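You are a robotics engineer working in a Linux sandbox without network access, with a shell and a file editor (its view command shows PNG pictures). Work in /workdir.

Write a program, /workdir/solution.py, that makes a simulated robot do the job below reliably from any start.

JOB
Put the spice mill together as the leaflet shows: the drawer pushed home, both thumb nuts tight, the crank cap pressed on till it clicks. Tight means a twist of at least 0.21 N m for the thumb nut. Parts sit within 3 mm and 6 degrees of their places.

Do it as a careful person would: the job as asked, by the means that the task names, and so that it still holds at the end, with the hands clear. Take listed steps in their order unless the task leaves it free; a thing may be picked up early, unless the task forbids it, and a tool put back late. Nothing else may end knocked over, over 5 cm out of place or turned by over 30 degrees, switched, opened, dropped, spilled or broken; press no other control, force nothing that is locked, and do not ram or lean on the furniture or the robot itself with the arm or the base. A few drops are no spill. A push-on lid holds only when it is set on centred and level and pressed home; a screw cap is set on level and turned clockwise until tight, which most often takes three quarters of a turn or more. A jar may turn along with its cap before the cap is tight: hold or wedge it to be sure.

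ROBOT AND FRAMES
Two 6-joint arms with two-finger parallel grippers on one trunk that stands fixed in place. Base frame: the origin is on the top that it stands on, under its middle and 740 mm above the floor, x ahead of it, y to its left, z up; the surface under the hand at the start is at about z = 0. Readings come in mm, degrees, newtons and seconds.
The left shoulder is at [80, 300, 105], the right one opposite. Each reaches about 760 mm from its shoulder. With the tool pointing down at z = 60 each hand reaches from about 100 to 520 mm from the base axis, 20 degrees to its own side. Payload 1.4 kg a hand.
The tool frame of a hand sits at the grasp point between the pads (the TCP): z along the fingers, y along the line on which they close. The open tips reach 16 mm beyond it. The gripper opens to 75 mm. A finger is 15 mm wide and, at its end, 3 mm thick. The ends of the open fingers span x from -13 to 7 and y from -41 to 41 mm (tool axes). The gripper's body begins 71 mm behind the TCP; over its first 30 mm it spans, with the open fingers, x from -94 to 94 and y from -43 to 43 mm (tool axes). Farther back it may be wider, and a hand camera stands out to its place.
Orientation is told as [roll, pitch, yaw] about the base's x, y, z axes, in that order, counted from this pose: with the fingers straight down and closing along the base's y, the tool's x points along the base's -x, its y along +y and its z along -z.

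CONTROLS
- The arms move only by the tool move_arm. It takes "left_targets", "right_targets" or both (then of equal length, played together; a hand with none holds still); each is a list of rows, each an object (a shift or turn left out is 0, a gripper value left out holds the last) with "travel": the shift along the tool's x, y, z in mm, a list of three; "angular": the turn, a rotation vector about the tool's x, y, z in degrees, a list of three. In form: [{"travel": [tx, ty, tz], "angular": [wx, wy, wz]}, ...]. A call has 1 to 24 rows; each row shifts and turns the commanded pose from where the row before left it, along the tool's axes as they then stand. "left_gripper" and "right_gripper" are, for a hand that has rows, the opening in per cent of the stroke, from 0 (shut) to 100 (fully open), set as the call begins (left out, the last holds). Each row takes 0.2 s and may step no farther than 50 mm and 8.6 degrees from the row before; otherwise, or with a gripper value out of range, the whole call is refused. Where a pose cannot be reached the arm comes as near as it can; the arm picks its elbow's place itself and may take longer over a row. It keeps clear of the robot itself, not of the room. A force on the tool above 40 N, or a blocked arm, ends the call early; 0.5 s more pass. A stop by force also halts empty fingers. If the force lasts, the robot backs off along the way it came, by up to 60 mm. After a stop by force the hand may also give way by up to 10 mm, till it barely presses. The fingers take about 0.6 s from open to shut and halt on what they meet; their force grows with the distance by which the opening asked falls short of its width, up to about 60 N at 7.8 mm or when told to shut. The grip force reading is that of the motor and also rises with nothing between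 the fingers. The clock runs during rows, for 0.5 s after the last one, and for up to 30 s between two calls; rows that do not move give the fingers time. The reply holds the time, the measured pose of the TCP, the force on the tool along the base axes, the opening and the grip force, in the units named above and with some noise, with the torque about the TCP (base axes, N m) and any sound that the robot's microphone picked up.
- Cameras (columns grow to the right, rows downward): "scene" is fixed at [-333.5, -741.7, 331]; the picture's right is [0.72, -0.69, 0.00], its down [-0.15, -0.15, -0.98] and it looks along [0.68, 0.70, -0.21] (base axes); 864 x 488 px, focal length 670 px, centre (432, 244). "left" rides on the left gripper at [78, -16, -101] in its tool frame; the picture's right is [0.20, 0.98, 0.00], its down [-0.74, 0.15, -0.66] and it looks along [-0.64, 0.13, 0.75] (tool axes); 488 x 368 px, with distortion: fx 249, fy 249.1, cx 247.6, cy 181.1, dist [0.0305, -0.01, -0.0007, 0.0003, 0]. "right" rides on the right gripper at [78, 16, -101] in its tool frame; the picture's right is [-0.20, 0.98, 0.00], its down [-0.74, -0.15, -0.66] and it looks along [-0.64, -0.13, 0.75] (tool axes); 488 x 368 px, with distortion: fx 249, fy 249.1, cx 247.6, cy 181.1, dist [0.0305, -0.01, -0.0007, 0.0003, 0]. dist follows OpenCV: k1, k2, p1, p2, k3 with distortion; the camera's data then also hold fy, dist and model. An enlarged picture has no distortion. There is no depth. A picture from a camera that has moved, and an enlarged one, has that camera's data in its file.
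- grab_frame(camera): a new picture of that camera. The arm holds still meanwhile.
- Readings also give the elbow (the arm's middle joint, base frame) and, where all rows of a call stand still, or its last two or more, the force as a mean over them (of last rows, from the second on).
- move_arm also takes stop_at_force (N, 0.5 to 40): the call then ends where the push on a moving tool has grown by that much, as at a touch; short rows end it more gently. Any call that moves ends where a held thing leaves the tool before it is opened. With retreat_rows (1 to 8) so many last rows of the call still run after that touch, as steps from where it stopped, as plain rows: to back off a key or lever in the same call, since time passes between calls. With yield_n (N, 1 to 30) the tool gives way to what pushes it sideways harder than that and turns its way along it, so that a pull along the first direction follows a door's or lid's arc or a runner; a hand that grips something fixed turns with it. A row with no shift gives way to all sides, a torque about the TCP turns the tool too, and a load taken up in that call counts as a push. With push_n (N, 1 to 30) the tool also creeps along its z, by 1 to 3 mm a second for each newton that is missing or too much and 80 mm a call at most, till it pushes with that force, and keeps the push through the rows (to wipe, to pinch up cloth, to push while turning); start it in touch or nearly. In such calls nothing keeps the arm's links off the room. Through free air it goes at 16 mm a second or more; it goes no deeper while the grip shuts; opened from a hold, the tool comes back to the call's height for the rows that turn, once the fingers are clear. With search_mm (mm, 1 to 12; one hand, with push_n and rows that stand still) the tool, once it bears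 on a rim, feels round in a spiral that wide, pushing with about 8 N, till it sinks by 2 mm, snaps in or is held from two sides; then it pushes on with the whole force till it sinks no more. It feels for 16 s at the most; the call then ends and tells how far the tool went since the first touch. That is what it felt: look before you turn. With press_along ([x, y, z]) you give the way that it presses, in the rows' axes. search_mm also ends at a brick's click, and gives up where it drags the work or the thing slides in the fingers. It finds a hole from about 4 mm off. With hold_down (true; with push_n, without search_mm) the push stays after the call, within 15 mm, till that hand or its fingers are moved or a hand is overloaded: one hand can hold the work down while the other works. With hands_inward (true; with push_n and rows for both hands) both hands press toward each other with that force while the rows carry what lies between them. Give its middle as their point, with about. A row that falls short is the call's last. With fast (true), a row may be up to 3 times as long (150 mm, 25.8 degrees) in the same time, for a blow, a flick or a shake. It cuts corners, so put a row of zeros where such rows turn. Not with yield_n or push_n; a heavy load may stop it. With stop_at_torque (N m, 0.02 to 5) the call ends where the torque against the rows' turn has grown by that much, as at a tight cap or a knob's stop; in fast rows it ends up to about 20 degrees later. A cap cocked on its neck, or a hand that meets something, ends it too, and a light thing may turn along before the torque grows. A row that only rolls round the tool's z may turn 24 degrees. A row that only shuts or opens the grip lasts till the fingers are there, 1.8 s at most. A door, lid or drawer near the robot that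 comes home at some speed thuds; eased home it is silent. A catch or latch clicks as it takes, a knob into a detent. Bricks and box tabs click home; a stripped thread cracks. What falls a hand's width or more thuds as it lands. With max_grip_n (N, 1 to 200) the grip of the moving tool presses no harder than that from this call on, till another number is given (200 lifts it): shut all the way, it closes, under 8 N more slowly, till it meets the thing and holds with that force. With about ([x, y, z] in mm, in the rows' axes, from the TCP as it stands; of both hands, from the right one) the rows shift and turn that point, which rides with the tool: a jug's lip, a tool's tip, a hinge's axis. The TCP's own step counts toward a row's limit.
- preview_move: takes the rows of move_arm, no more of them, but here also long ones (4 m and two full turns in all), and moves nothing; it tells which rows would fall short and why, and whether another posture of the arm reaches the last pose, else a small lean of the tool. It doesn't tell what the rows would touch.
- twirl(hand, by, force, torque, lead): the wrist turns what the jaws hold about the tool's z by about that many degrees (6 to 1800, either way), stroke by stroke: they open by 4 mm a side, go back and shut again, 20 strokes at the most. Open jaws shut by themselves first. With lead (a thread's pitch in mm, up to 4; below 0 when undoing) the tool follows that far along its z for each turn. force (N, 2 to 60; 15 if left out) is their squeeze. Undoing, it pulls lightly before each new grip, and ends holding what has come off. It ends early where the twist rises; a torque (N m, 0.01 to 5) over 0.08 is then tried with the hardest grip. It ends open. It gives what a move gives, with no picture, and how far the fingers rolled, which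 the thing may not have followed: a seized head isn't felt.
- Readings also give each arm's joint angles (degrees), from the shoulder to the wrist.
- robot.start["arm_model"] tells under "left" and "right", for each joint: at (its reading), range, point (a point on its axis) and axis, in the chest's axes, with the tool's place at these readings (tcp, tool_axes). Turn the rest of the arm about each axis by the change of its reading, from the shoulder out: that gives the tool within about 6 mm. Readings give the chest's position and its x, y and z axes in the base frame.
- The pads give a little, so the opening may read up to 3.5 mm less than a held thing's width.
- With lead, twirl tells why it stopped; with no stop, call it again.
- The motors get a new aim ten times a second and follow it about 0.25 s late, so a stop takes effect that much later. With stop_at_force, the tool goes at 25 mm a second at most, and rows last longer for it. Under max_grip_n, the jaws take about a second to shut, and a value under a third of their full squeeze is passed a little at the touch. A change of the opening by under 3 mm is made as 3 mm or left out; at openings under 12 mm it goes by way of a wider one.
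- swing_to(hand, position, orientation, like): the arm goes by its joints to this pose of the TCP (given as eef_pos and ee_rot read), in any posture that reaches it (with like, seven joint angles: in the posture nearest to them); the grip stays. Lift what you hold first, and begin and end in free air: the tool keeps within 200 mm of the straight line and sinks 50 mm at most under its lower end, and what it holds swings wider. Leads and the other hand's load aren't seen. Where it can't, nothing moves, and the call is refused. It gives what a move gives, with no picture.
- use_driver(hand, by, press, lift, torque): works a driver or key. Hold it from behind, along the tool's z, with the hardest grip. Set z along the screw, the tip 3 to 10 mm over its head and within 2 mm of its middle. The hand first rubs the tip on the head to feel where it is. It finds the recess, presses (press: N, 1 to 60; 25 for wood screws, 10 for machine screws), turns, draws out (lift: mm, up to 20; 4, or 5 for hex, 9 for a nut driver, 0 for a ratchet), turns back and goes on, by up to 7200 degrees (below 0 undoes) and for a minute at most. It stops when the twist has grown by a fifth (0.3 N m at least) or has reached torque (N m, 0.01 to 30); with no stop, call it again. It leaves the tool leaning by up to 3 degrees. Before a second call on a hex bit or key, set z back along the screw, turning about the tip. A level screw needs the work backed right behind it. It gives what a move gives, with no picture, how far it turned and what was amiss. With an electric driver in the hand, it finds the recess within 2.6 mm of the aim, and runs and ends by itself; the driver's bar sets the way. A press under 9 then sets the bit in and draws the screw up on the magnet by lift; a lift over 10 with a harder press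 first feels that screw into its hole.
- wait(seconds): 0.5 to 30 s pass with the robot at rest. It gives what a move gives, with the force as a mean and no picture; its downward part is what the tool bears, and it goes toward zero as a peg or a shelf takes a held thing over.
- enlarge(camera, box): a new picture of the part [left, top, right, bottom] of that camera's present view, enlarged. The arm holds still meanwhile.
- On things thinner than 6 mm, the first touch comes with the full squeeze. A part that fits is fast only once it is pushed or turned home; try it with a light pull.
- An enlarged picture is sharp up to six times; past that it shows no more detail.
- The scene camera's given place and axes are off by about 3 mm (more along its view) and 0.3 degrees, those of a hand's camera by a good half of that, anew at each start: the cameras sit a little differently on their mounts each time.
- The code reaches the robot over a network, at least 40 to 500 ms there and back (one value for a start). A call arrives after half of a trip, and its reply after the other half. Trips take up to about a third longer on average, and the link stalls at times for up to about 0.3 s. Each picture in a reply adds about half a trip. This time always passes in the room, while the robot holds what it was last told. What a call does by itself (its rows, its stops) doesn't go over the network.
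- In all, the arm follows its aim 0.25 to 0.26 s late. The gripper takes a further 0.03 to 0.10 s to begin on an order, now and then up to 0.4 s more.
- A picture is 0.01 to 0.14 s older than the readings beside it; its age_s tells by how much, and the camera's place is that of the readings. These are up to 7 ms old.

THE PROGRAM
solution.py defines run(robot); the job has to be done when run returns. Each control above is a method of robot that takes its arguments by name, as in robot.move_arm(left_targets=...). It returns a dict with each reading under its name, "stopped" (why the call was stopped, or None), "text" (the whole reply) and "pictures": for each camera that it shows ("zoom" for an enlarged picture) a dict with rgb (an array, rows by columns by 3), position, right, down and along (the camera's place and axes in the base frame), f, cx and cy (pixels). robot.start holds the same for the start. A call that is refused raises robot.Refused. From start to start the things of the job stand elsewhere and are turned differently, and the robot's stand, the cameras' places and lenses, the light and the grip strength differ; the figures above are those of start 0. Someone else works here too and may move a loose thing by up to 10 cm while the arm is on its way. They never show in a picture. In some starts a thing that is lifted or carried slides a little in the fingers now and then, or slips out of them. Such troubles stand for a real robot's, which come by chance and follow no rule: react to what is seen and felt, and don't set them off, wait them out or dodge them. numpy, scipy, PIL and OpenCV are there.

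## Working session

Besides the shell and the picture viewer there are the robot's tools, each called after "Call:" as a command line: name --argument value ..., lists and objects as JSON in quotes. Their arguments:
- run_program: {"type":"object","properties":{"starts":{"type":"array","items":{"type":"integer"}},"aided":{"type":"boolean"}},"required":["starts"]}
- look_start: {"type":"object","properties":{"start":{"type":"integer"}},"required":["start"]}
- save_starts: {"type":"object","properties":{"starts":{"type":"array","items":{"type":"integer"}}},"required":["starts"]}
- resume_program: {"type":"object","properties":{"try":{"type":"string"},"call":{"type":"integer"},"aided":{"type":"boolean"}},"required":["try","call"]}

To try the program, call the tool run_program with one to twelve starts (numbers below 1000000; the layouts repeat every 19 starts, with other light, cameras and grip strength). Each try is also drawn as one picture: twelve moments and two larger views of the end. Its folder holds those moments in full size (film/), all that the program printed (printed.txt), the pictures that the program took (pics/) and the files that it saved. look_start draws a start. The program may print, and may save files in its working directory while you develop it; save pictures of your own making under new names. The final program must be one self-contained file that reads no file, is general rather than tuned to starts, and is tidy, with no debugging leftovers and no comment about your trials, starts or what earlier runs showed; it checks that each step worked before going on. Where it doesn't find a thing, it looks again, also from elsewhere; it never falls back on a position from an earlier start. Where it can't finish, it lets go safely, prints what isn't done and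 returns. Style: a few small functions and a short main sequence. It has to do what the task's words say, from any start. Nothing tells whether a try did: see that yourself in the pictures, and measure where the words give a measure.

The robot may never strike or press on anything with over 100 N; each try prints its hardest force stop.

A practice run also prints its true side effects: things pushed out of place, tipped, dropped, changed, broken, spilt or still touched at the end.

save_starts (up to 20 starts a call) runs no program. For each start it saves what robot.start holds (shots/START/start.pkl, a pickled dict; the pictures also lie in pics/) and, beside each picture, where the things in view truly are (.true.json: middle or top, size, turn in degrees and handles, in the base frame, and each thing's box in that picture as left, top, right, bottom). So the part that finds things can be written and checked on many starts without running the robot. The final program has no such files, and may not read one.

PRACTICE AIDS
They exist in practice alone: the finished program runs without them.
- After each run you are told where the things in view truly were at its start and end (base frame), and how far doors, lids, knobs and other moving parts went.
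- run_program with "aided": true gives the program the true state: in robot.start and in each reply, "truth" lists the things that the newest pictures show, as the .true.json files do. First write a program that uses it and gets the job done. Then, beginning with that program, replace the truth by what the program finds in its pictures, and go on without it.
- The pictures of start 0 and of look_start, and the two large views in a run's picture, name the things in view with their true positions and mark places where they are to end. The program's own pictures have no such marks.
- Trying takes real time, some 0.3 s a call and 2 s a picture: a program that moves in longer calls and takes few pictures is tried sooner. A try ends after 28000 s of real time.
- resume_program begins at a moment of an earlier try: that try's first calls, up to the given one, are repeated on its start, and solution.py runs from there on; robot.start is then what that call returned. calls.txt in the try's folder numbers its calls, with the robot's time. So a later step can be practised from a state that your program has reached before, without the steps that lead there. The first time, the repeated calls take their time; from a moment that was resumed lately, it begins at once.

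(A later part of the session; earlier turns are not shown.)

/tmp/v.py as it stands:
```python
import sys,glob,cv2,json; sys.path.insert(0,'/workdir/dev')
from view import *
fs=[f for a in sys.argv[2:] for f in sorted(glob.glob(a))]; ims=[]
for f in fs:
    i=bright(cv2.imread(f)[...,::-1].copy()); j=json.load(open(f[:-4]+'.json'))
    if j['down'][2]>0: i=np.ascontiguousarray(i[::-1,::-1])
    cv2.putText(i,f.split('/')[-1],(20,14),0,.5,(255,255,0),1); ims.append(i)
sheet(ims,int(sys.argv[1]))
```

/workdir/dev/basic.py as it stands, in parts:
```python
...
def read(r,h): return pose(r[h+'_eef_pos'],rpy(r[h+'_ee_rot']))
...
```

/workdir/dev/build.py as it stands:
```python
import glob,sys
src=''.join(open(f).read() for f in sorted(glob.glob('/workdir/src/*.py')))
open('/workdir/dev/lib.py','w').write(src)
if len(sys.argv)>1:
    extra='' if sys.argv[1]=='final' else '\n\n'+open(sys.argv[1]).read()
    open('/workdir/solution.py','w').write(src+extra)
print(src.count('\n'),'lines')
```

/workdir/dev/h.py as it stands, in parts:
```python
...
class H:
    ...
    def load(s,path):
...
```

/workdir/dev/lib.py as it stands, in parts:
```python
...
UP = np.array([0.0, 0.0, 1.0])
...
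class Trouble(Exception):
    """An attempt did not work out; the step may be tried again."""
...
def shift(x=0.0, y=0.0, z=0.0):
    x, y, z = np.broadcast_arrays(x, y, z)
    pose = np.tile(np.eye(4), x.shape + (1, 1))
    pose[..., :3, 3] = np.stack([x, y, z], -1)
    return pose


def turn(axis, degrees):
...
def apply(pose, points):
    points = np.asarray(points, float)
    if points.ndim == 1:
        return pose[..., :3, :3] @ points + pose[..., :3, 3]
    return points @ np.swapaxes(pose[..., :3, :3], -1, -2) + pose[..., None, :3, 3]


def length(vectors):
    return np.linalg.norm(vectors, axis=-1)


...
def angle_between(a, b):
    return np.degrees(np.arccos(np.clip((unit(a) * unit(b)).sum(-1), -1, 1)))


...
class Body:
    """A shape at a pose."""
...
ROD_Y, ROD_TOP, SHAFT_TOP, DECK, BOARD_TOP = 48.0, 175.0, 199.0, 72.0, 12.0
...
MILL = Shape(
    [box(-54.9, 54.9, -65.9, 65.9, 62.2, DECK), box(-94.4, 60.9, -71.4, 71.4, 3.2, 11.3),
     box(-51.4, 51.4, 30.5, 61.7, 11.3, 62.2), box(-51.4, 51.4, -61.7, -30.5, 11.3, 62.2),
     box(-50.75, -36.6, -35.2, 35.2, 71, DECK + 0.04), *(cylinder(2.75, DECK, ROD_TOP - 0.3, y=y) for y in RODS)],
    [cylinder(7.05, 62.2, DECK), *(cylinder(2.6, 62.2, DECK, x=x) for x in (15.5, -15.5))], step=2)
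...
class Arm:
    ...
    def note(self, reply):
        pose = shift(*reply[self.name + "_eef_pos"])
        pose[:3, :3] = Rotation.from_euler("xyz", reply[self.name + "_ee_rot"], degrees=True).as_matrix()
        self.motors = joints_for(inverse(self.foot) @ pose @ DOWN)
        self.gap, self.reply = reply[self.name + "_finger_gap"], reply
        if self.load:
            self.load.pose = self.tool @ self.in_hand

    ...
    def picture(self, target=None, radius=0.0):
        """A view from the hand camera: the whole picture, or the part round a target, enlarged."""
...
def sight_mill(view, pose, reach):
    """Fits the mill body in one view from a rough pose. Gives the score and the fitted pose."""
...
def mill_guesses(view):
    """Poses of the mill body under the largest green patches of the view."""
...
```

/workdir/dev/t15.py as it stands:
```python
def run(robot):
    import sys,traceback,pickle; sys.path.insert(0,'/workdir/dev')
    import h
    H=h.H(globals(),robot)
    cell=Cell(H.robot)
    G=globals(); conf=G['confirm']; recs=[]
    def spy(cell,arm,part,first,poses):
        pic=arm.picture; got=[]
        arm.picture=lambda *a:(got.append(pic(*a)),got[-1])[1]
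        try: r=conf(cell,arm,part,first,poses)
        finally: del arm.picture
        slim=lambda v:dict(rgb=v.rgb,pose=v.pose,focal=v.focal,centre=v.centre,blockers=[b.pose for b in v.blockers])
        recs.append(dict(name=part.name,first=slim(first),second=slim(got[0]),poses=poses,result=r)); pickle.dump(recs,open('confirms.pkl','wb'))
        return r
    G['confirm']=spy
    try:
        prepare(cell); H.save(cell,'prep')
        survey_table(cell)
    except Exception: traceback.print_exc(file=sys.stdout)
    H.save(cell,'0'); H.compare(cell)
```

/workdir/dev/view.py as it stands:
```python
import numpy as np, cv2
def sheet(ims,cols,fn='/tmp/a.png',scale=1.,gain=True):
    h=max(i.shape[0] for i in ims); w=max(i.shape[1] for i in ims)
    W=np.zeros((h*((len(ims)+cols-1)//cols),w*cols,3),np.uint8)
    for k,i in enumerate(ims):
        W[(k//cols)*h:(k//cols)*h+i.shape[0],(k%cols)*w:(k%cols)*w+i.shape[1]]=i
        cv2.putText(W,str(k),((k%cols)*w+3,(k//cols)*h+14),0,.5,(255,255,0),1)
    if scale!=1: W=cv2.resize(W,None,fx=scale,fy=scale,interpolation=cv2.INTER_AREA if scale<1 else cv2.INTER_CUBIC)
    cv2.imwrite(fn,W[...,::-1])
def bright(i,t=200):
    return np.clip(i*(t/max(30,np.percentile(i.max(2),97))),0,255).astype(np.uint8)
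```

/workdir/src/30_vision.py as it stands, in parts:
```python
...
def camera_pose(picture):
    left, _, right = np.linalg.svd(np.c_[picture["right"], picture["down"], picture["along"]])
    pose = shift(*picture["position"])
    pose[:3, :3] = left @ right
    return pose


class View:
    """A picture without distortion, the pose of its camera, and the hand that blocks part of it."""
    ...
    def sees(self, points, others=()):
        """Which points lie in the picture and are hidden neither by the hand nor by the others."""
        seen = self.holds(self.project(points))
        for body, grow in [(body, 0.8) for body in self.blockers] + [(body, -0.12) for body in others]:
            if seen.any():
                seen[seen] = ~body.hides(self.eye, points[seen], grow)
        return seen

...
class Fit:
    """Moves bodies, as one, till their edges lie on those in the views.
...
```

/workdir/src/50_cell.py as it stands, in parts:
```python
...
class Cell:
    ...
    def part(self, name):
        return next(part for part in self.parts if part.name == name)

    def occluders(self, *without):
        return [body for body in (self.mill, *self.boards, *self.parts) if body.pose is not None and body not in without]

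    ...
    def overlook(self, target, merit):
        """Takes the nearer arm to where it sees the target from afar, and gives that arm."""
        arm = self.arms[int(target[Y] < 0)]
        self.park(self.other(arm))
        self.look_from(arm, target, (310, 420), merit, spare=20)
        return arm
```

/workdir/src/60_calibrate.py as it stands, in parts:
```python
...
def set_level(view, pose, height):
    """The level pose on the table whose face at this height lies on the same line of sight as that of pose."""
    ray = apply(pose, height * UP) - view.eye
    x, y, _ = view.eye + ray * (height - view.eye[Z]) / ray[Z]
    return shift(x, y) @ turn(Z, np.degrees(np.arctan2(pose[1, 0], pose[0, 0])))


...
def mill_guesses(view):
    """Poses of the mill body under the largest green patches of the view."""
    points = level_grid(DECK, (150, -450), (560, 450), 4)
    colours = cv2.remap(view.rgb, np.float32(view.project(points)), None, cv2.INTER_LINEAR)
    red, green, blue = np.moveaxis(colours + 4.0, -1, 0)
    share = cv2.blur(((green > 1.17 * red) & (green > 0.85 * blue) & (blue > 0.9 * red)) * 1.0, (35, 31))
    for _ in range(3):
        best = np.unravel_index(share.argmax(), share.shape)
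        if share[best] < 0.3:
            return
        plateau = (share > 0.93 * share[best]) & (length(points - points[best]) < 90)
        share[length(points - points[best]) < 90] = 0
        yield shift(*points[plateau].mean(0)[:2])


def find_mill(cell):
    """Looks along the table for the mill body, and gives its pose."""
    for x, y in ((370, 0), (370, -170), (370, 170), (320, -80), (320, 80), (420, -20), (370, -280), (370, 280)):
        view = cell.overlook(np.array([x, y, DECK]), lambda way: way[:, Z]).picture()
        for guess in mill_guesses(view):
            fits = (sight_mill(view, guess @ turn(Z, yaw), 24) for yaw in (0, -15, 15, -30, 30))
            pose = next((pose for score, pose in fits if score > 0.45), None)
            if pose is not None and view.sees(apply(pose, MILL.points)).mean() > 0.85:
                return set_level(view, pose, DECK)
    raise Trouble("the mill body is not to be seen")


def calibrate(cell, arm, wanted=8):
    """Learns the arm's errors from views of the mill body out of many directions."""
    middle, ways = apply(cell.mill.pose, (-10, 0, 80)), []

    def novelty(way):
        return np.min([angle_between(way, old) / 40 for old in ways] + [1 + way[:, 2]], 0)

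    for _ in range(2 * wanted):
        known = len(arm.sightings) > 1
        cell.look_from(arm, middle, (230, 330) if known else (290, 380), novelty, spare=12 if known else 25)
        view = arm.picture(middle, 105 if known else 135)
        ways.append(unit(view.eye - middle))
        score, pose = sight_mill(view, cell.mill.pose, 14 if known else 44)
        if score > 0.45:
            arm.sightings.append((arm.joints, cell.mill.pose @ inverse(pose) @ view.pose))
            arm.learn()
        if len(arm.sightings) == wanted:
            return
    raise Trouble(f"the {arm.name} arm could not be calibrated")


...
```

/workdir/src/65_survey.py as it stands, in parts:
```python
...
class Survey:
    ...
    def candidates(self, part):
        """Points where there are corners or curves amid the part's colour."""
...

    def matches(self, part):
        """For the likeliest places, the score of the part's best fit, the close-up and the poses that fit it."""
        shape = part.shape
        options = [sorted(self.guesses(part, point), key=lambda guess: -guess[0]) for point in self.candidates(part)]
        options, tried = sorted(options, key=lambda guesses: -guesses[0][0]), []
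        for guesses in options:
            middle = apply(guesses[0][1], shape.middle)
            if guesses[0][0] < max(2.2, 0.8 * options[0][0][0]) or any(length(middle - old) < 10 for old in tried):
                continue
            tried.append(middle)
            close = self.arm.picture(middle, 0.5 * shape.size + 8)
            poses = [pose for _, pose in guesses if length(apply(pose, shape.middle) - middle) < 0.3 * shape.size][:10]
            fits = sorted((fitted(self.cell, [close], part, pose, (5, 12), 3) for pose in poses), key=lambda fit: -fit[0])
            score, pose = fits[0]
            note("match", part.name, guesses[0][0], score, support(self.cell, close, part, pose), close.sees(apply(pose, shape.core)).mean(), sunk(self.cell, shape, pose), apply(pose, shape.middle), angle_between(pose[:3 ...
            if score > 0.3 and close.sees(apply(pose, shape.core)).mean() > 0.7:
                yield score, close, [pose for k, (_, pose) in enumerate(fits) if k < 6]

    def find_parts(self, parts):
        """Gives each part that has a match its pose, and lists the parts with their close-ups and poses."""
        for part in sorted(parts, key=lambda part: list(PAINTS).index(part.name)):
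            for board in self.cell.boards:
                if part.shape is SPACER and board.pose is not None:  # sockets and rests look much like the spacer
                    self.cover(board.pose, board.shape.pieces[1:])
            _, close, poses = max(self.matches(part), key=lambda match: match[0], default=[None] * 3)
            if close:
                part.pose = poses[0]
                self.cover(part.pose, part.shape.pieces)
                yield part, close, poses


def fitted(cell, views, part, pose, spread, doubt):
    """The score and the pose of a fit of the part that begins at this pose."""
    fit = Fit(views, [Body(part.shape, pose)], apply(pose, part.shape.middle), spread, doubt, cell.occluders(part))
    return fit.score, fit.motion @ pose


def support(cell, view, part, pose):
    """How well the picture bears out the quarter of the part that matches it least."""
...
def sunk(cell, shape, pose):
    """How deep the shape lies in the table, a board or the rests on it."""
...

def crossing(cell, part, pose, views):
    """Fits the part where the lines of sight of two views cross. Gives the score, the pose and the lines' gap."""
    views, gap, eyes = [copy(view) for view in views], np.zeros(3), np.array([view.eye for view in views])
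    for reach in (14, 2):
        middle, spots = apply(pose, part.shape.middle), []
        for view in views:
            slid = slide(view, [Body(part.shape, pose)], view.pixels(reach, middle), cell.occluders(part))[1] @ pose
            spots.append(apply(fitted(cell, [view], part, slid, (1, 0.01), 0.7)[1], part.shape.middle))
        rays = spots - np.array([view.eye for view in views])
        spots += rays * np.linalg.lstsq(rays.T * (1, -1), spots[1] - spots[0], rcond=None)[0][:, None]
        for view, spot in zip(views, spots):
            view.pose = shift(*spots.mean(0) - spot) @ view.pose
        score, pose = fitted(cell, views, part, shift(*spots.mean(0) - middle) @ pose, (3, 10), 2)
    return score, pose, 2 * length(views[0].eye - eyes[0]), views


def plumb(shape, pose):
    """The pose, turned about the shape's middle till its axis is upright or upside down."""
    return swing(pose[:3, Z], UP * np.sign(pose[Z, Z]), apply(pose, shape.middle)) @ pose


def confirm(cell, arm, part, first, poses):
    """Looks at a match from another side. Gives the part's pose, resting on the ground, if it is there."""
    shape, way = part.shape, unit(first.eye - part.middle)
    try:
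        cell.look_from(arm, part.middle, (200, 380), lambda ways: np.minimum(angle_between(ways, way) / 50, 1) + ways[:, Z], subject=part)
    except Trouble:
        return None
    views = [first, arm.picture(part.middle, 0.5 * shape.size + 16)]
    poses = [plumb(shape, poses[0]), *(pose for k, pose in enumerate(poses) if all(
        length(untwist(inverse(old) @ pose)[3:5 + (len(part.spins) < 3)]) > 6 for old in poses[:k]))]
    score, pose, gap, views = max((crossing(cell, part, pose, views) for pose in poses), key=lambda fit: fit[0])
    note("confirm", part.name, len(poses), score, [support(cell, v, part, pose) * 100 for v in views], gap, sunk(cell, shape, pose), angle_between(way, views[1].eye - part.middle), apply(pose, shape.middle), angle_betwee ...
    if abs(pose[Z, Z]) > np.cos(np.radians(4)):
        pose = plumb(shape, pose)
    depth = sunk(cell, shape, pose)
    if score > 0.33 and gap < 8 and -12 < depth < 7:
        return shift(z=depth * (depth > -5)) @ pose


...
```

Call:
run_program --starts '[2,8]' --aided true

```text
start 2: the program crashed; ended at 91 s after 29 calls; force stops 0; side effects: none; picture: runs/045_start2/film.png
truly, at the start (base frame, mm): spice drawer middle [259.0, 404.0, 35.0], turned 86.0 degrees; burr shaft middle [374.0, 403.0, 78.0], turned -46.0 degrees; ring burr middle [409.0, 537.0, 30.0], turned 130.0 degrees; copper hopper middle [403.0, 278.0, 33.0], turned 9.0 degrees; black pillar middle [470.0, -186.0, 48.0], turned -89.0 degrees; black pillar middle [471.0, -246.0, 48.0], turned -89.0 degrees; bridge bar middle [269.0, -139.0, 24.0], turned -89.0 degrees; white spacer middle [478.0, -283.0, 19.0], turned 52.0 degrees; red grind ring middle [220.0, -182.0, 14.0], turned 155.0 degrees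; mill crank middle [404.0, -127.0, 41.0], turned -89.0 degrees; thumb nut middle [343.0, -205.0, 19.0], turned 77.0 degrees; thumb nut middle [407.0, -262.0, 19.0], turned 121.0 degrees; red crank cap middle [386.0, -203.0, 21.0], turned -121.0 degrees; cream burr board middle [373.0, 410.0, 14.0], turned -90.0 degrees; cream parts board middle [370.0, -167.0, 13.0], turned -89.0 degrees; mill body middle [371.0, 110.0, 87.0], turned -90.0 degrees
truly, at the end (base frame, mm): spice drawer middle [259.0, 404.0, 35.0], turned 86.0 degrees; brass bush middle [215.0, 304.0, 9.0], turned -180.0 degrees; burr shaft middle [374.0, 403.0, 78.0], turned -46.0 degrees; ring burr middle [409.0, 537.0, 30.0], turned 130.0 degrees; copper hopper middle [403.0, 278.0, 33.0], turned 9.0 degrees; black pillar middle [470.0, -186.0, 48.0], turned -89.0 degrees; black pillar middle [471.0, -246.0, 48.0], turned -89.0 degrees; bridge bar middle [269.0, -139.0, 24.0], turned -89.0 degrees; white spacer middle [478.0, -283.0, 19.0], turned 52.0 degrees; red grind ring middle [220.0, -182.0, 14.0], turned 155.0 degrees; mill crank middle [404.0, -127.0, 41.0], turned -89.0 degrees; thumb nut middle [343.0, -205.0, 19.0], turned 77.0 degrees; thumb nut middle [407.0, -262.0, 19.0], turned 121.0 degrees; red crank cap middle [386.0, -203.0, 21.0], turned -121.0 degrees; cream burr board middle [373.0, 410.0, 14.0], turned -90.0 degrees; mill body middle [371.0, 110.0, 87.0], turned -90.0 degrees
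Traceback (most recent call last):
  File "solution.py", line 1613, in run
    prepare(cell); H.save(cell,'prep')
    ~~~~~~~^^^^^^
  File "solution.py", line 1002, in prepare
    cell.mill.pose = cell.backdrop.pose = find_mill(cell)
                                          ~~~~~~~~~^^^^^^
  File "solution.py", line 963, in find_mill
    raise Trouble("the mill body is not to be seen")
<run_path>.Trouble: the mill body is not to be seen
Traceback (most recent call last):
  File "solution.py", line 1616, in run
    H.save(cell,'0'); H.compare(cell)
                      ~~~~~~~~~^^^^^^
  File "/workdir/dev/h.py", line 47, in compare
    L=s.L; T=s.robot.truth; Wi=L.inverse(dbg.to_mine(L,cell)); out=[]
                                         ~~~~~~~~~~~^^^^^^^^
  File "/workdir/dev/dbg.py", line 40, in to_mine
    return cell.mill.pose@L.inverse(L.shift(x,y))
           ~~~~~~~~~~~~~~^~~~~~~~~~~~~~~~~~~~~~~~
ValueError: matmul: Input operand 0 does not have enough dimensions (has 0, gufunc core with signature (n?,k),(k,m?)->(n?,m?) requires 1)

start 8: the program ran to its end; ended at 350 s after 127 calls; force stops 0; side effects: none; picture: runs/045_start8/film.png
truly, at the start (base frame, mm): spice drawer middle [257.0, 170.0, 35.0], turned -79.0 degrees; brass bush middle [210.0, -37.0, 9.0], turned 72.0 degrees; burr shaft middle [507.0, 0.0, 78.0], turned -19.0 degrees; ring burr middle [483.0, 241.0, 28.0], turned -158.0 degrees; copper hopper middle [377.0, 167.0, 36.0], turned 94.0 degrees; black pillar middle [473.0, -510.0, 48.0], turned -90.0 degrees; black pillar middle [473.0, -570.0, 48.0], turned -90.0 degrees; bridge bar middle [273.0, -460.0, 24.0], turned -90.0 degrees; white spacer middle [420.0, -580.0, 19.0], turned 27.0 degrees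; red grind ring middle [166.0, -594.0, 5.0], turned -82.0 degrees; mill crank middle [408.0, -450.0, 41.0], turned -90.0 degrees; thumb nut middle [350.0, -409.0, 19.0], turned 67.0 degrees; thumb nut middle [339.0, -501.0, 19.0], turned 138.0 degrees; red crank cap middle [508.0, -562.0, 21.0], turned -64.0 degrees; cream burr board middle [373.0, 110.0, 14.0], turned -90.0 degrees; cream parts board middle [373.0, -490.0, 13.0], turned -90.0 degrees
truly, at the end (base frame, mm): spice drawer middle [257.0, 170.0, 35.0], turned -79.0 degrees; brass bush middle [210.0, -37.0, 9.0], turned 72.0 degrees; burr shaft middle [507.0, 0.0, 78.0], turned -19.0 degrees; ring burr middle [483.0, 241.0, 28.0], turned -158.0 degrees; copper hopper middle [377.0, 167.0, 36.0], turned 94.0 degrees; black pillar middle [473.0, -510.0, 48.0], turned -90.0 degrees; black pillar middle [473.0, -570.0, 48.0], turned -90.0 degrees; bridge bar middle [273.0, -460.0, 24.0], turned -90.0 degrees; white spacer middle [420.0, -580.0, 19.0], turned 27.0 degrees; red grind ring middle [166.0, -594.0, 5.0], turned -82.0 degrees; mill crank middle [408.0, -450.0, 41.0], turned -90.0 degrees; thumb nut middle [350.0, -409.0, 19.0], turned 67.0 degrees; thumb nut middle [339.0, -501.0, 19.0], turned 138.0 degrees; red crank cap middle [508.0, -562.0, 21.0], turned -64.0 degrees; cream parts board middle [373.0, -490.0, 13.0], turned -90.0 degrees; cream burr board middle [373.0, 110.0, 14.0], turned -90.0 degrees
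calls 127 cpu 139 real 396 board [ 0 -1] | board [2 0] | drawer [-1  0  0] | bush [1 1 0] | shaft [1 0 0] | burr [ 1 -1  0] | hopper [ 0 -1  0] | pillar [5 4 0] | pillar [3 1 0] | bridge [2 2 0] | nut [1 1 0] | nut [1 2 0] | spacer [3 2 0] | ring [2 1 0] | crank [2 1 0] | cap [1 1 0]
```

```bash
cd /workdir/runs/045_start2; ls pics/*.png | head -20; python3 /tmp/v.py 4 $(ls pics/*.png | grep -v 000_ | grep -v scene| tail -8); cut -c1-160 ../045_start8/notes.txt | grep -v look
```

```text
pics/000_left.png
pics/000_right.png
pics/000_scene.png
pics/012_left.png
pics/016_right.png
pics/020_left.png
pics/025_right.png
pics/029_left.png
pics/034_right.png
pics/038_right.png
pics/042_left.png
48 == saved prep cpu 9 real 107 clock 77.10
52 board 0.57 0.65
53 match hopper 4.87 0.58 0.40 0.77 5.04 [370. 174.9 36.8] 15.89
54 match drawer 4.66 0.39 0.37 1.00 -5.52 [245. 175.9 41. ] 1.21
55 match drawer 4.36 0.56 0.59 1.00 3.31 [242.6 174.6 32.9] 2.33
56 match shaft 4.15 0.63 0.60 1.00 0.10 [495.2  9.8 77.9] 0.28
58 confirm hopper 6 0.61 [63.5 62. ] 0.21 -1.21 39.68 [363.5 172.8 37.3] 0.20
61 confirm drawer 6 0.55 [56.5 50.2] 1.28 2.13 48.02 [242.8 174.6 33.7] 0.89
63 confirm shaft 5 0.59 [51.2 56.5] 2.20 1.59 45.43 [497.5  9.  76.4] 0.36
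66 match burr 4.03 0.53 0.50 1.00 3.63 [471.8 252.2 23.7] 18.40
67 match burr 3.45 0.23 0.21 1.00 -18.34 [459.8 232.4 53.3] 13.43
69 confirm burr 6 0.57 [47.7 61.8] 0.70 -1.52 58.98 [469.6 248.7 29.6] 17.79
72 match bush 3.74 0.53 0.53 1.00 -8.09 [204.8 -28.7 17.1] 177.28
73 match bush 3.73 0.38 0.26 1.00 -21.48 [211.8 -19.4 31.5] 171.74
74 match bush 3.71 0.55 0.55 1.00 0.21 [201. -33.8  8.7] 178.13
76 confirm bush 6 0.55 [58.2 56. ] 0.74 -1.37 49.60 [201.4 -32.6  9.9] 179.75
79 board 0.81 0.40
80 match ring 4.93 0.57 0.51 1.00 -1.88 [ 168.3 -589.2  6.5] 0.36
81 match ring 4.92 0.55 0.50 1.00 -3.55 [ 168.6 -588.1  8.2] 0.49
82 match cap 3.42 0.57 0.41 1.00 3.88 [ 512.4 -553.5  16.8] 1.42
83 match cap 3.30 0.44 0.27 1.00 -8.37 [ 501.4 -548.  29.1] 1.51
84 match nut 5.03 0.70 0.67 1.00 -2.19 [ 348.3 -401.7  21.2] 0.19
85 match nut 4.39 0.64 0.60 1.00 -0.91 [ 339.3 -493.6  20. ] 0.35
86 match nut 4.37 0.63 0.61 1.00 -0.10 [ 339.6 -493.9  19.1] 0.10
87 match nut 4.39 0.64 0.62 1.00 -0.96 [ 339.3 -493.5  20. ] 0.41
88 match nut 4.37 0.64 0.61 1.00 0.10 [ 339.7 -493.7  18.9] 0.25
89 match crank 5.00 0.63 0.54 1.00 1.78 [ 408.8 -441.2  39.3] 1.29
90 match pillar 4.26 0.40 0.12 1.00 18.56 [ 500.9 -511.4  14.4] 67.38
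91 match pillar 4.16 0.32 0.22 1.00 11.93 [ 496.8 -574.5  14. ] 77.51
92 match pillar 4.13 0.39 0.19 1.00 -14.40 [ 473.7 -499.4  62.9] 18.64
93 match pillar 4.05 0.31 0.18 1.00 -5.36 [ 480. -562.9  53.6] 21.02
94 match pillar 4.16 0.34 0.19 1.00 9.92 [ 506.8 -579.  15.8] 80.55
95 match pillar 4.05 0.29 0.13 1.00 -7.64 [ 476.2 -560.1  55.6] 23.97
96 match bridge 3.59 0.46 0.23 1.00 -0.87 [ 272.5 -444.9  27. ] 5.46
97 match bridge 3.52 0.40 0.24 1.00 19.47 [ 274.1 -466.7  12.2] 15.15
98 match bridge 2.95 0.26 0.12 1.00 21.84 [ 390.1 -450.8  17.6] 23.32
100 confirm ring 3 0.59 [49.7 63. ] 2.00 -1.30 49.10 [ 168.7 -590.4  6. ] 0.65
103 confirm cap 6 0.61 [40. 47.4] 0.54 0.41 39.55 [ 509.5 -551.7  20.1] 0.24
105 confirm nut 2 0.65 [66.7 62.3] 0.43 -1.57 39.24 [ 348.7 -401.9  20.6] 0.05
107 confirm nut 3 0.70 [63.1 72.1] 0.30 -2.08 33.49 [ 339. -493.1  21.1] 0.43
109 confirm crank 4 0.62 [59.7 61.8] 0.81 -0.03 30.61 [ 407.7 -441.4  41.1] 0.62
111 confirm pillar 7 0.45 [66.9 15.4] 7.76 5.41 46.49 [ 477.1 -497.8  42.6] 0.22
113 confirm pillar 6 0.30 [23.1 9.6] 10.52 12.91 49.55 [ 493.9 -568.3  18. ] 71.26
115 confirm bridge 7 0.90 [88. 0.] 3.30 26.08 27.92 [ 236.7 -430.4  -3.1] 6.64
118 match pillar 5.26 0.67 0.65 1.00 1.19 [ 476.1 -561.2  46.9] 0.58
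119 match pillar 4.91 0.69 0.46 1.00 -1.07 [ 475.3 -559.4  49.1] 0.62
120 match bridge 4.48 0.78 0.70 1.00 -0.61 [ 273.2 -453.  24.9] 1.55
121 match spacer 3.78 0.51 0.52 1.00 7.20 [ 422.2 -573.5  13.1] 9.34
123 confirm pillar 5 0.72 [66. 77.3] 0.02 0.99 32.26 [ 475.9 -560.5  47. ] 0.29
125 confirm bridge 2 0.73 [69. 67.6] 1.35 -1.53 44.98 [ 273.4 -453.6  25.9] 0.91
127 confirm spacer 7 0.56 [55. 63.6] 1.53 0.68 45.95 [ 423.2 -570.8  18.4] 0.66
127 == saved 0 cpu 139 real 396 clock 223.30
```

View /tmp/a.png

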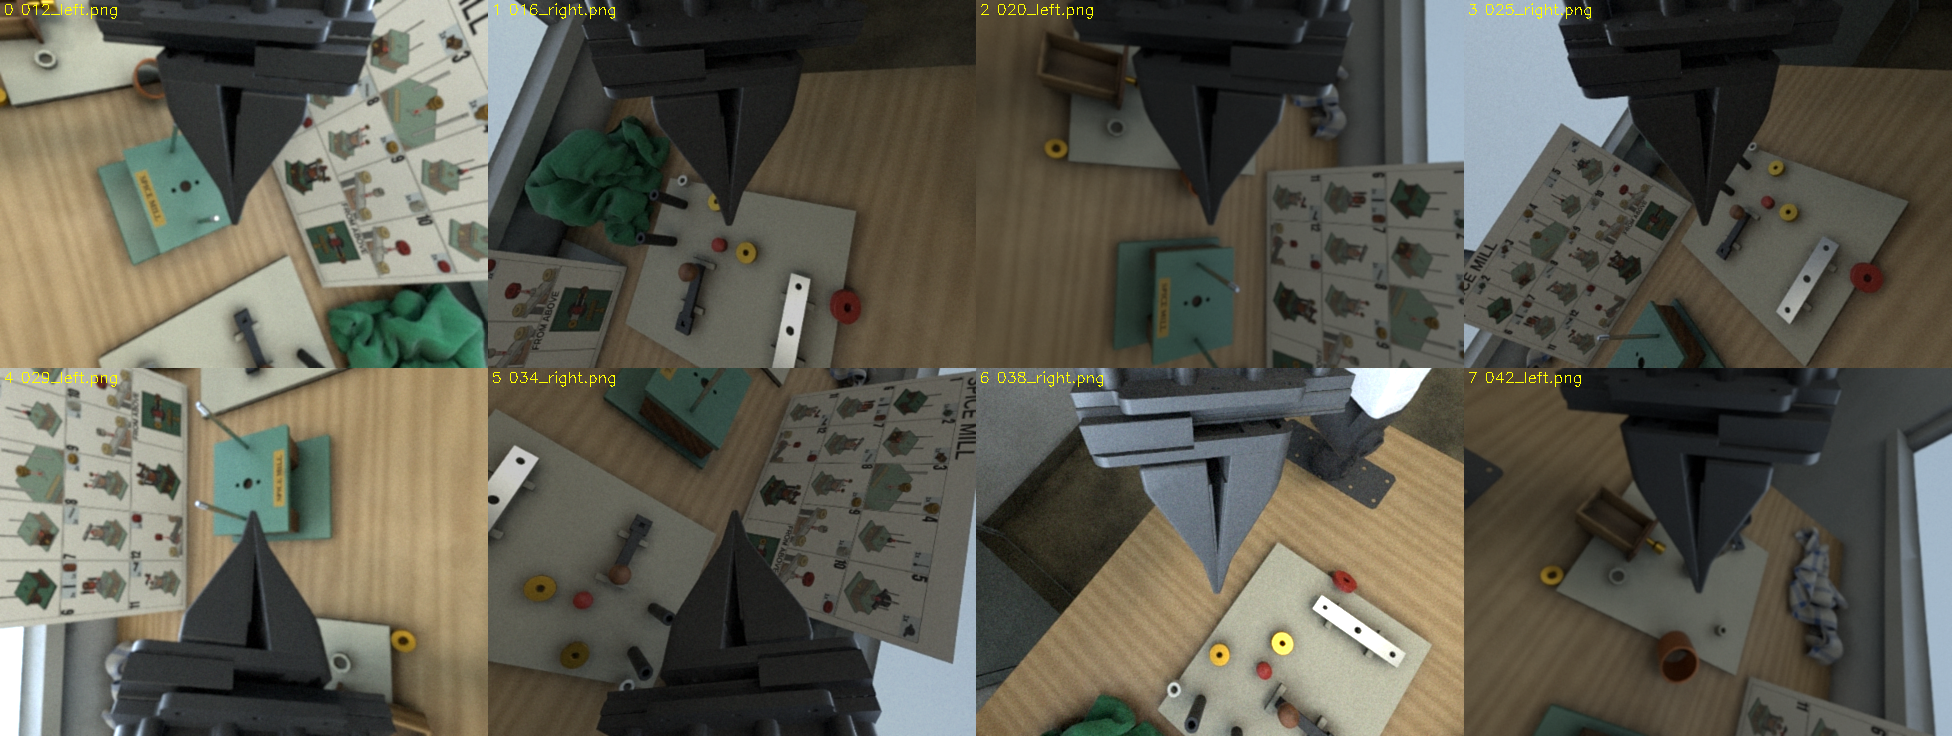

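```bash
cd /workdir/dev && cat > /tmp/fm.py <<'E'
import sys,json; sys.path.insert(0,'/workdir/dev')
from why import *
for f in ('012_left','020_left','029_left'):
    f='/workdir/runs/045_start2/pics/'+f; j=json.load(open(f+'.json')); j['rgb']=cv2.imread(f+'.png')[...,::-1].copy()
    v=View(j,camera_pose(j))
    for g in mill_guesses(v):
        print(f[-8:],g[:2,3],[round(sight_mill(v,g@turn(Z,y),r)[0],2) for r in (24,44) for y in (0,-15,15)], sight_mill(v,g,44)[1][:3,3])
E
python3 /tmp/fm.py
```

```text
012_left [371.52 107.93] [np.float64(0.6), np.float64(0.6), np.float64(0.31), np.float64(0.6), np.float64(0.6), np.float64(0.31)] [398.32 109.99  -1.04]
012_left [ 550.43 -176.35] [np.float64(0.18), np.float64(0.21), np.float64(0.17), np.float64(0.18), np.float64(0.2), np.float64(0.18)] [ 589.42 -209.98   46.44]
012_left [ 551.5 -100.5] [np.float64(0.17), np.float64(0.16), np.float64(0.15), np.float64(0.2), np.float64(0.21), np.float64(0.15)] [608.2  -72.62  25.78]
020_left [360.26 128.78] [np.float64(0.61), np.float64(0.28), np.float64(0.29), np.float64(0.61), np.float64(0.28), np.float64(0.26)] [387.58 121.82 -10.36]
020_left [321.71 204.29] [np.float64(0.16), np.float64(0.17), np.float64(0.12), np.float64(0.17), np.float64(0.18), np.float64(0.16)] [334.18 139.46   6.55]
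020_left [277.56 141.78] [np.float64(0.2), np.float64(0.15), np.float64(0.15), np.float64(0.28), np.float64(0.19), np.float64(0.17)] [332.43 125.93  18.92]
029_left [364.13 121.13] [np.float64(0.54), np.float64(0.35), np.float64(0.24), np.float64(0.54), np.float64(0.35), np.float64(0.25)] [389.76 117.8   -6.48]
029_left [289.31 151.93] [np.float64(0.17), np.float64(0.16), np.float64(0.14), np.float64(0.21), np.float64(0.16), np.float64(0.18)] [333.43 141.87  15.13]
029_left [340. 207.] [np.float64(0.18), np.float64(0.14), np.float64(0.16), np.float64(0.23), np.float64(0.19), np.float64(0.17)] [387.02 147.35  26.1 ]
```

```bash
cd /workdir && python3 - <<'E'
p='src/60_calibrate.py'; s=open(p).read()
i=s.index('def find_mill'); j=s.index('def calibrate')
s=s[:i]+'''def find_mill(cell):
    """Looks along the table for the mill body, and again at it if it is partly hidden. Gives its pose."""
    spots = [(370, 0), (370, -170), (370, 170), (320, -80), (320, 80), (420, -20), (370, -280), (370, 280)]
    for _ in range(len(spots)):
        view = cell.overlook(np.array([*spots.pop(0), DECK]), lambda way: way[:, Z]).picture()
        fits = (sight_mill(view, guess @ turn(Z, yaw), 24) for guess in mill_guesses(view) for yaw in (0, -15, 15, -30, 30))
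        pose = next((pose for score, pose in fits if score > 0.43), None)
        if pose is not None and view.sees(apply(pose, MILL.points)).mean() > 0.8:
            return set_level(view, pose, DECK)
        if pose is not None:
            spots.insert(0, pose[:2, 3] - (20, 0))
    raise Trouble("the mill body is not to be seen")


'''+s[j:]
s=s.replace("yield shift(*points[plateau].mean(0)[:2])","yield shift(*points[plateau].mean(0)[:2] - MILL.middle[:2])")
open(p,'w').write(s)

p='src/65_survey.py'; s=open(p).read()
i=s.index("    def matches"); j=s.index("    def find_parts")
s=s[:i]+'''    def matches(self, part):
        """For the likeliest places, the score of the part's best fit, the close-up and the poses that fit it."""
        cell, shape = self.cell, part.shape
        options = [sorted(self.guesses(part, point), key=lambda guess: -guess[0])[:10] for point in self.candidates(part)]
        options, tried = sorted(options, key=lambda guesses: -guesses[0][0]), []
        for guesses in options:
            poses = [grounded(cell, shape, pose, self.view.eye) for _, pose in guesses]
            middle = apply(poses[0], shape.middle)
            if guesses[0][0] < max(2.2, 0.8 * options[0][0][0]) or any(length(middle - old) < 12 for old in tried):
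                continue
            tried.append(middle)
            close = self.arm.picture(middle, 0.5 * shape.size + 8)
            poses = [grounded(cell, shape, plumb(shape, poses[0]), close.eye), *poses]
            poses = [fitted(cell, [close], part, pose, (4, 12), 3) for pose in poses if length(apply(pose, shape.middle) - middle) < 0.4 * shape.size]
            scores = np.array([support(cell, close, part, pose) for pose in poses])
            pose = poses[scores.argmax()]
            note("match", part.name, guesses[0][0], scores.max(), scores.argmax(), close.sees(apply(pose, shape.core)).mean(), sunk(self.cell, shape, pose), apply(pose, shape.middle), angle_between(pose[:3, Z], UP), views=[close], part=part, pose=pose)
            if scores.max() > 0.25 and close.sees(apply(pose, shape.core)).mean() > 0.7:
                yield scores.max(), close, [poses[k] for k in np.argsort(-scores)[:6]]

'''+s[j:]
s=s.replace('''    """The score and the pose of a fit of the part that begins at this pose."""
    fit = Fit(views, [Body(part.shape, pose)], apply(pose, part.shape.middle), spread, doubt, cell.occluders(part))
    return fit.score, fit.motion @ pose
''','''    """The pose at which a fit of the part ends that begins at this pose."""
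    return Fit(views, [Body(part.shape, pose)], apply(pose, part.shape.middle), spread, doubt, cell.occluders(part)).motion @ pose
''')
s=s.replace("(1, 0.01), 0.7)[1], part","(1, 0.01), 0.7), part")
s=s.replace('''        score, pose = fitted(cell, views, part, shift(*spots.mean(0) - middle) @ pose, (3, 10), 2)
    return score, pose,''','''        pose = fitted(cell, views, part, shift(*spots.mean(0) - middle) @ pose, (3, 10), 2)
    return min(support(cell, view, part, pose) for view in views), pose,''')
s=s.replace('''def crossing(''','''def grounded(cell, shape, pose, eye):
    """The pose, moved along the line of sight till the shape rests on the ground."""
    ray = apply(pose, shape.middle) - eye
    return shift(*ray / ray[Z] * sunk(cell, shape, pose)) @ pose


def crossing(''')
s=s.replace("if score > 0.33 and gap < 8","if score > 0.3 and gap < 7")
open(p,'w').write(s)
E
python3 dev/build.py dev/t15.py
```

```text
1603 lines
```

Call:
run_program --starts '[0,2,11,17]' --aided true

```text
start 0: the program ran to its end; ended at 275 s after 95 calls; force stops 0; side effects: none; picture: runs/046_start0/film.png
truly, at the start (base frame, mm): spice drawer middle [300.0, 372.0, 35.0], turned 169.0 degrees; brass bush middle [233.0, 240.0, 22.0], turned -90.0 degrees; burr shaft middle [426.0, 266.0, 78.0], turned -151.0 degrees; ring burr middle [422.0, 388.0, 31.0], turned -109.0 degrees; copper hopper middle [312.0, 236.0, 36.0], turned -38.0 degrees; black pillar middle [402.0, -310.0, 48.0], turned -89.0 degrees; black pillar middle [402.0, -370.0, 48.0], turned -89.0 degrees; bridge bar middle [201.0, -263.0, 24.0], turned -89.0 degrees; white spacer middle [362.0, -148.0, 9.0], turned -163.0 degrees; red grind ring middle [179.0, -377.0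, 17.0], turned -174.0 degrees; mill crank middle [336.0, -251.0, 41.0], turned -89.0 degrees; thumb nut middle [314.0, -173.0, 19.0], turned 163.0 degrees; thumb nut middle [305.0, -379.0, 19.0], turned -165.0 degrees; red crank cap middle [377.0, -223.0, 21.0], turned -68.0 degrees; cream burr board middle [323.0, 310.0, 14.0], turned -90.0 degrees; cream parts board middle [301.0, -291.0, 13.0], turned -89.0 degrees
truly, at the end (base frame, mm): spice drawer middle [300.0, 372.0, 35.0], turned 169.0 degrees; brass bush middle [233.0, 240.0, 22.0], turned -90.0 degrees; burr shaft middle [426.0, 266.0, 78.0], turned -151.0 degrees; ring burr middle [422.0, 388.0, 31.0], turned -109.0 degrees; copper hopper middle [312.0, 236.0, 36.0], turned -38.0 degrees; black pillar middle [402.0, -310.0, 48.0], turned -89.0 degrees; black pillar middle [402.0, -370.0, 48.0], turned -89.0 degrees; bridge bar middle [201.0, -263.0, 24.0], turned -89.0 degrees; white spacer middle [362.0, -148.0, 9.0], turned -163.0 degrees; red grind ring middle [179.0, -377.0, 17.0], turned -174.0 degrees; mill crank middle [336.0, -251.0, 41.0], turned -89.0 degrees; thumb nut middle [314.0, -173.0, 19.0], turned 163.0 degrees; thumb nut middle [305.0, -379.0, 19.0], turned -165.0 degrees; red crank cap middle [377.0, -223.0, 21.0], turned -68.0 degrees; cream parts board middle [301.0, -291.0, 13.0], turned -89.0 degrees; cream burr board middle [323.0, 310.0, 14.0], turned -90.0 degrees
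Traceback (most recent call last):
  File "solution.py", line 1623, in run
    survey_table(cell)
    ~~~~~~~~~~~~^^^^^^
  File "solution.py", line 1221, in survey_table
    search(cell, parts, apply(cell.mill.pose, (-30, 300 * side, BOARD_TOP)), board)
    ~~~~~~^^^^^^^^^^^^^^^^^^^^^^^^^^^^^^^^^^^^^^^^^^^^^^^^^^^^^^^^^^^^^^^^^^^^^^^^^
  File "solution.py", line 1212, in search
    part.pose = confirm(cell, arm, part, close, poses)
                ~~~~~~~^^^^^^^^^^^^^^^^^^^^^^^^^^^^^^^
  File "solution.py", line 1618, in spy
    recs.append(dict(name=part.name,first=slim(first),second=slim(got[0]),poses=poses,result=r)); pickle.dump(recs,open('confirms.pkl','wb'))
                                                                  ~~~^^^
IndexError: list index out of range
calls 95 cpu 122 real 346 board [-2  1] | board [-1  0] | drawer [ 0 -4  0] | bush [ 0  0 -1] | shaft [-1  0  0] | burr [-2 -2  0] | hopper [-1  1  0] | pillar [ 1 -1 -1] | pillar [1 0 0] | bridge [-1  0  0] tilt 2/0 | nut MISSING | nut MISSING | spacer MISSING | ring [-2  1  0] | crank [-1  0  0] | cap [-2  0 -1]

start 2: the program ran to its end; ended at 197 s after 63 calls; force stops 0; side effects: none; picture: runs/046_start2/film.png
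truly, at the start (base frame, mm): spice drawer middle [259.0, 404.0, 35.0], turned 86.0 degrees; burr shaft middle [374.0, 403.0, 78.0], turned -46.0 degrees; ring burr middle [409.0, 537.0, 30.0], turned 130.0 degrees; copper hopper middle [403.0, 278.0, 33.0], turned 9.0 degrees; black pillar middle [470.0, -186.0, 48.0], turned -89.0 degrees; black pillar middle [471.0, -246.0, 48.0], turned -89.0 degrees; bridge bar middle [269.0, -139.0, 24.0], turned -89.0 degrees; white spacer middle [478.0, -283.0, 19.0], turned 52.0 degrees; red grind ring middle [220.0, -182.0, 14.0], turned 155.0 degrees; mill crank middle [404.0, -127.0, 41.0], turned -89.0 degrees; thumb nut middle [343.0, -205.0, 19.0], turned 77.0 degrees; thumb nut middle [407.0, -262.0, 19.0], turned 121.0 degrees; red crank cap middle [386.0, -203.0, 21.0], turned -121.0 degrees; cream burr board middle [373.0, 410.0, 14.0], turned -90.0 degrees; cream parts board middle [370.0, -167.0, 13.0], turned -89.0 degrees; mill body middle [371.0, 110.0, 87.0], turned -90.0 degrees
truly, at the end (base frame, mm): spice drawer middle [259.0, 404.0, 35.0], turned 86.0 degrees; brass bush middle [215.0, 304.0, 9.0], turned -180.0 degrees; burr shaft middle [374.0, 403.0, 78.0], turned -46.0 degrees; ring burr middle [409.0, 537.0, 30.0], turned 130.0 degrees; copper hopper middle [403.0, 278.0, 33.0], turned 9.0 degrees; black pillar middle [470.0, -186.0, 48.0], turned -89.0 degrees; black pillar middle [471.0, -246.0, 48.0], turned -89.0 degrees; bridge bar middle [269.0, -139.0, 24.0], turned -89.0 degrees; white spacer middle [478.0, -283.0, 19.0], turned 52.0 degrees; red grind ring middle [220.0, -182.0, 14.0], turned 155.0 degrees; mill crank middle [404.0, -127.0, 41.0], turned -89.0 degrees; thumb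 nut middle [343.0, -205.0, 19.0], turned 77.0 degrees; thumb nut middle [407.0, -262.0, 19.0], turned 121.0 degrees; red crank cap middle [386.0, -203.0, 21.0], turned -121.0 degrees; cream burr board middle [373.0, 410.0, 14.0], turned -90.0 degrees; mill body middle [371.0, 110.0, 87.0], turned -90.0 degrees
Traceback (most recent call last):
  File "solution.py", line 1623, in run
    survey_table(cell)
    ~~~~~~~~~~~~^^^^^^
  File "solution.py", line 1221, in survey_table
    search(cell, parts, apply(cell.mill.pose, (-30, 300 * side, BOARD_TOP)), board)
    ~~~~~~^^^^^^^^^^^^^^^^^^^^^^^^^^^^^^^^^^^^^^^^^^^^^^^^^^^^^^^^^^^^^^^^^^^^^^^^^
  File "solution.py", line 1212, in search
    part.pose = confirm(cell, arm, part, close, poses)
                ~~~~~~~^^^^^^^^^^^^^^^^^^^^^^^^^^^^^^^
  File "solution.py", line 1618, in spy
    recs.append(dict(name=part.name,first=slim(first),second=slim(got[0]),poses=poses,result=r)); pickle.dump(recs,open('confirms.pkl','wb'))
                                                                  ~~~^^^
IndexError: list index out of range
calls 63 cpu 68 real 234 board [-1  0] | board - | drawer [ 0 -1  0] | bush [ 0 -1  1] | shaft [-2 -2  0] | burr [  1 -10   5] tilt 18/12 | hopper MISSING | pillar MISSING | pillar MISSING | bridge MISSING | nut MISSING | nut MISSING | spacer MISSING | ring MISSING | crank MISSING | cap MISSING

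start 11: the program ran to its end; ended at 168 s after 58 calls; force stops 0; side effects: none; picture: runs/046_start11/film.png
truly, at the start (base frame, mm): spice drawer middle [327.0, 431.0, 35.0], turned 142.0 degrees; brass bush middle [197.0, 317.0, 9.0], turned -126.0 degrees; burr shaft middle [507.0, 201.0, 16.0], turned -156.0 degrees; ring burr middle [491.0, 432.0, 31.0], turned 73.0 degrees; copper hopper middle [373.0, 300.0, 36.0], turned -90.0 degrees; black pillar middle [473.0, -260.0, 48.0], turned -90.0 degrees; black pillar middle [473.0, -320.0, 48.0], turned -90.0 degrees; bridge bar middle [273.0, -210.0, 24.0], turned -90.0 degrees; white spacer middle [505.0, -243.0, 19.0], turned 64.0 degrees; red grind ring middle [175.0, -237.0, 5.0], turned 143.0 degrees; mill crank middle [408.0, -200.0, 41.0], turned -90.0 degrees; thumb nut middle [307.0, -121.0, 19.0], turned 165.0 degrees; thumb nut middle [477.0, -88.0, 7.0], turned 110.0 degrees; red crank cap middle [508.0, -174.0, 21.0], turned 162.0 degrees; cream parts board middle [373.0, -240.0, 13.0], turned -90.0 degrees; cream burr board middle [373.0, 360.0, 14.0], turned -90.0 degrees
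truly, at the end (base frame, mm): spice drawer middle [327.0, 431.0, 35.0], turned 142.0 degrees; brass bush middle [197.0, 317.0, 9.0], turned -126.0 degrees; burr shaft middle [507.0, 201.0, 16.0], turned -156.0 degrees; ring burr middle [491.0, 432.0, 31.0], turned 73.0 degrees; copper hopper middle [373.0, 300.0, 36.0], turned -90.0 degrees; black pillar middle [473.0, -260.0, 48.0], turned -90.0 degrees; black pillar middle [473.0, -320.0, 48.0], turned -90.0 degrees; bridge bar middle [273.0, -210.0, 24.0], turned -90.0 degrees; white spacer middle [505.0, -243.0, 19.0], turned 64.0 degrees; red grind ring middle [175.0, -237.0, 5.0], turned 143.0 degrees; mill crank middle [408.0, -200.0, 41.0], turned -90.0 degrees; thumb nut middle [307.0, -121.0, 19.0], turned 165.0 degrees; thumb nut middle [477.0, -88.0, 7.0], turned 110.0 degrees; red crank cap middle [508.0, -174.0, 21.0], turned 162.0 degrees; cream burr board middle [373.0, 360.0, 14.0], turned -90.0 degrees; checked tea towel middle [662.0, 457.0, 19.0], its own corners [[662.0, 328.0, 2.0], [709.0, 413.0, 1.0], [575.0, 567.0, 10.0], [642.0, 494.0, 37.0]], 21% lying open
Traceback (most recent call last):
  File "solution.py", line 1623, in run
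    survey_table(cell)
    ~~~~~~~~~~~~^^^^^^
  File "solution.py", line 1221, in survey_table
    search(cell, parts, apply(cell.mill.pose, (-30, 300 * side, BOARD_TOP)), board)
    ~~~~~~^^^^^^^^^^^^^^^^^^^^^^^^^^^^^^^^^^^^^^^^^^^^^^^^^^^^^^^^^^^^^^^^^^^^^^^^^
  File "solution.py", line 1212, in search
    part.pose = confirm(cell, arm, part, close, poses)
                ~~~~~~~^^^^^^^^^^^^^^^^^^^^^^^^^^^^^^^
  File "solution.py", line 1618, in spy
    recs.append(dict(name=part.name,first=slim(first),second=slim(got[0]),poses=poses,result=r)); pickle.dump(recs,open('confirms.pkl','wb'))
                                                                  ~~~^^^
IndexError: list index out of range
calls 58 cpu 51 real 192 board [-1  2] | board - | drawer MISSING | bush [-1  0  0] tilt 9/0 | shaft [-231   97   62] tilt 10/102 | burr [-1 -1 -2] tilt 4/0 | hopper [0 0 0] | pillar MISSING | pillar MISSING | bridge MISSING | nut MISSING | nut MISSING | spacer MISSING | ring MISSING | crank MISSING | cap MISSING

start 17: the program ran to its end; ended at 180 s after 66 calls; force stops 0; side effects: none; picture: runs/046_start17/film.png
truly, at the start (base frame, mm): spice drawer middle [315.0, 380.0, 35.0], turned -119.0 degrees; brass bush middle [205.0, 239.0, 9.0], turned 84.0 degrees; burr shaft middle [359.0, 125.0, 42.0], turned -177.0 degrees; ring burr middle [460.0, 290.0, 31.0], turned 160.0 degrees; copper hopper middle [484.0, 196.0, 36.0], turned 153.0 degrees; black pillar middle [473.0, -310.0, 48.0], turned -90.0 degrees; black pillar middle [473.0, -370.0, 48.0], turned -90.0 degrees; bridge bar middle [273.0, -260.0, 24.0], turned -90.0 degrees; white spacer middle [418.0, -341.0, 19.0], turned -173.0 degrees; red grind ring middle [168.0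, -425.0, 5.0], turned 132.0 degrees; mill crank middle [408.0, -250.0, 41.0], turned -90.0 degrees; thumb nut middle [340.0, -176.0, 19.0], turned -158.0 degrees; thumb nut middle [452.0, -182.0, 19.0], turned -19.0 degrees; red crank cap middle [371.0, -248.0, 21.0], turned 175.0 degrees; cream burr board middle [378.0, 307.0, 14.0], turned -92.0 degrees; cream parts board middle [373.0, -290.0, 13.0], turned -90.0 degrees
truly, at the end (base frame, mm): spice drawer middle [315.0, 380.0, 35.0], turned -119.0 degrees; brass bush middle [205.0, 239.0, 9.0], turned 84.0 degrees; burr shaft middle [359.0, 125.0, 42.0], turned -177.0 degrees; ring burr middle [460.0, 290.0, 31.0], turned 160.0 degrees; copper hopper middle [484.0, 196.0, 36.0], turned 153.0 degrees; black pillar middle [473.0, -310.0, 48.0], turned -90.0 degrees; black pillar middle [473.0, -370.0, 48.0], turned -90.0 degrees; bridge bar middle [273.0, -260.0, 24.0], turned -90.0 degrees; white spacer middle [418.0, -341.0, 19.0], turned -173.0 degrees; red grind ring middle [168.0, -425.0, 5.0], turned 132.0 degrees; mill crank middle [408.0, -250.0, 41.0], turned -90.0 degrees; thumb nut middle [340.0, -176.0, 19.0], turned -158.0 degrees; thumb nut middle [452.0, -182.0, 19.0], turned -19.0 degrees; red crank cap middle [371.0, -248.0, 21.0], turned 175.0 degrees; cream burr board middle [378.0, 307.0, 14.0], turned -92.0 degrees; cream parts board middle [373.0, -290.0, 13.0], turned -90.0 degrees
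Traceback (most recent call last):
  File "solution.py", line 1623, in run
    survey_table(cell)
    ~~~~~~~~~~~~^^^^^^
  File "solution.py", line 1221, in survey_table
    search(cell, parts, apply(cell.mill.pose, (-30, 300 * side, BOARD_TOP)), board)
    ~~~~~~^^^^^^^^^^^^^^^^^^^^^^^^^^^^^^^^^^^^^^^^^^^^^^^^^^^^^^^^^^^^^^^^^^^^^^^^^
  File "solution.py", line 1212, in search
    part.pose = confirm(cell, arm, part, close, poses)
                ~~~~~~~^^^^^^^^^^^^^^^^^^^^^^^^^^^^^^^
  File "solution.py", line 1618, in spy
    recs.append(dict(name=part.name,first=slim(first),second=slim(got[0]),poses=poses,result=r)); pickle.dump(recs,open('confirms.pkl','wb'))
                                                                  ~~~^^^
IndexError: list index out of range
calls 66 cpu 77 real 228 board [ 3 -3] | board - | drawer [ 3 -2  0] | bush [ 1 -3  3] | shaft [  2  12 -15] tilt 108/56 | burr [ 1 -3  0] | hopper [ 1 -3  0] | pillar MISSING | pillar MISSING | bridge MISSING | nut MISSING | nut MISSING | spacer MISSING | ring MISSING | crank MISSING | cap MISSING
```

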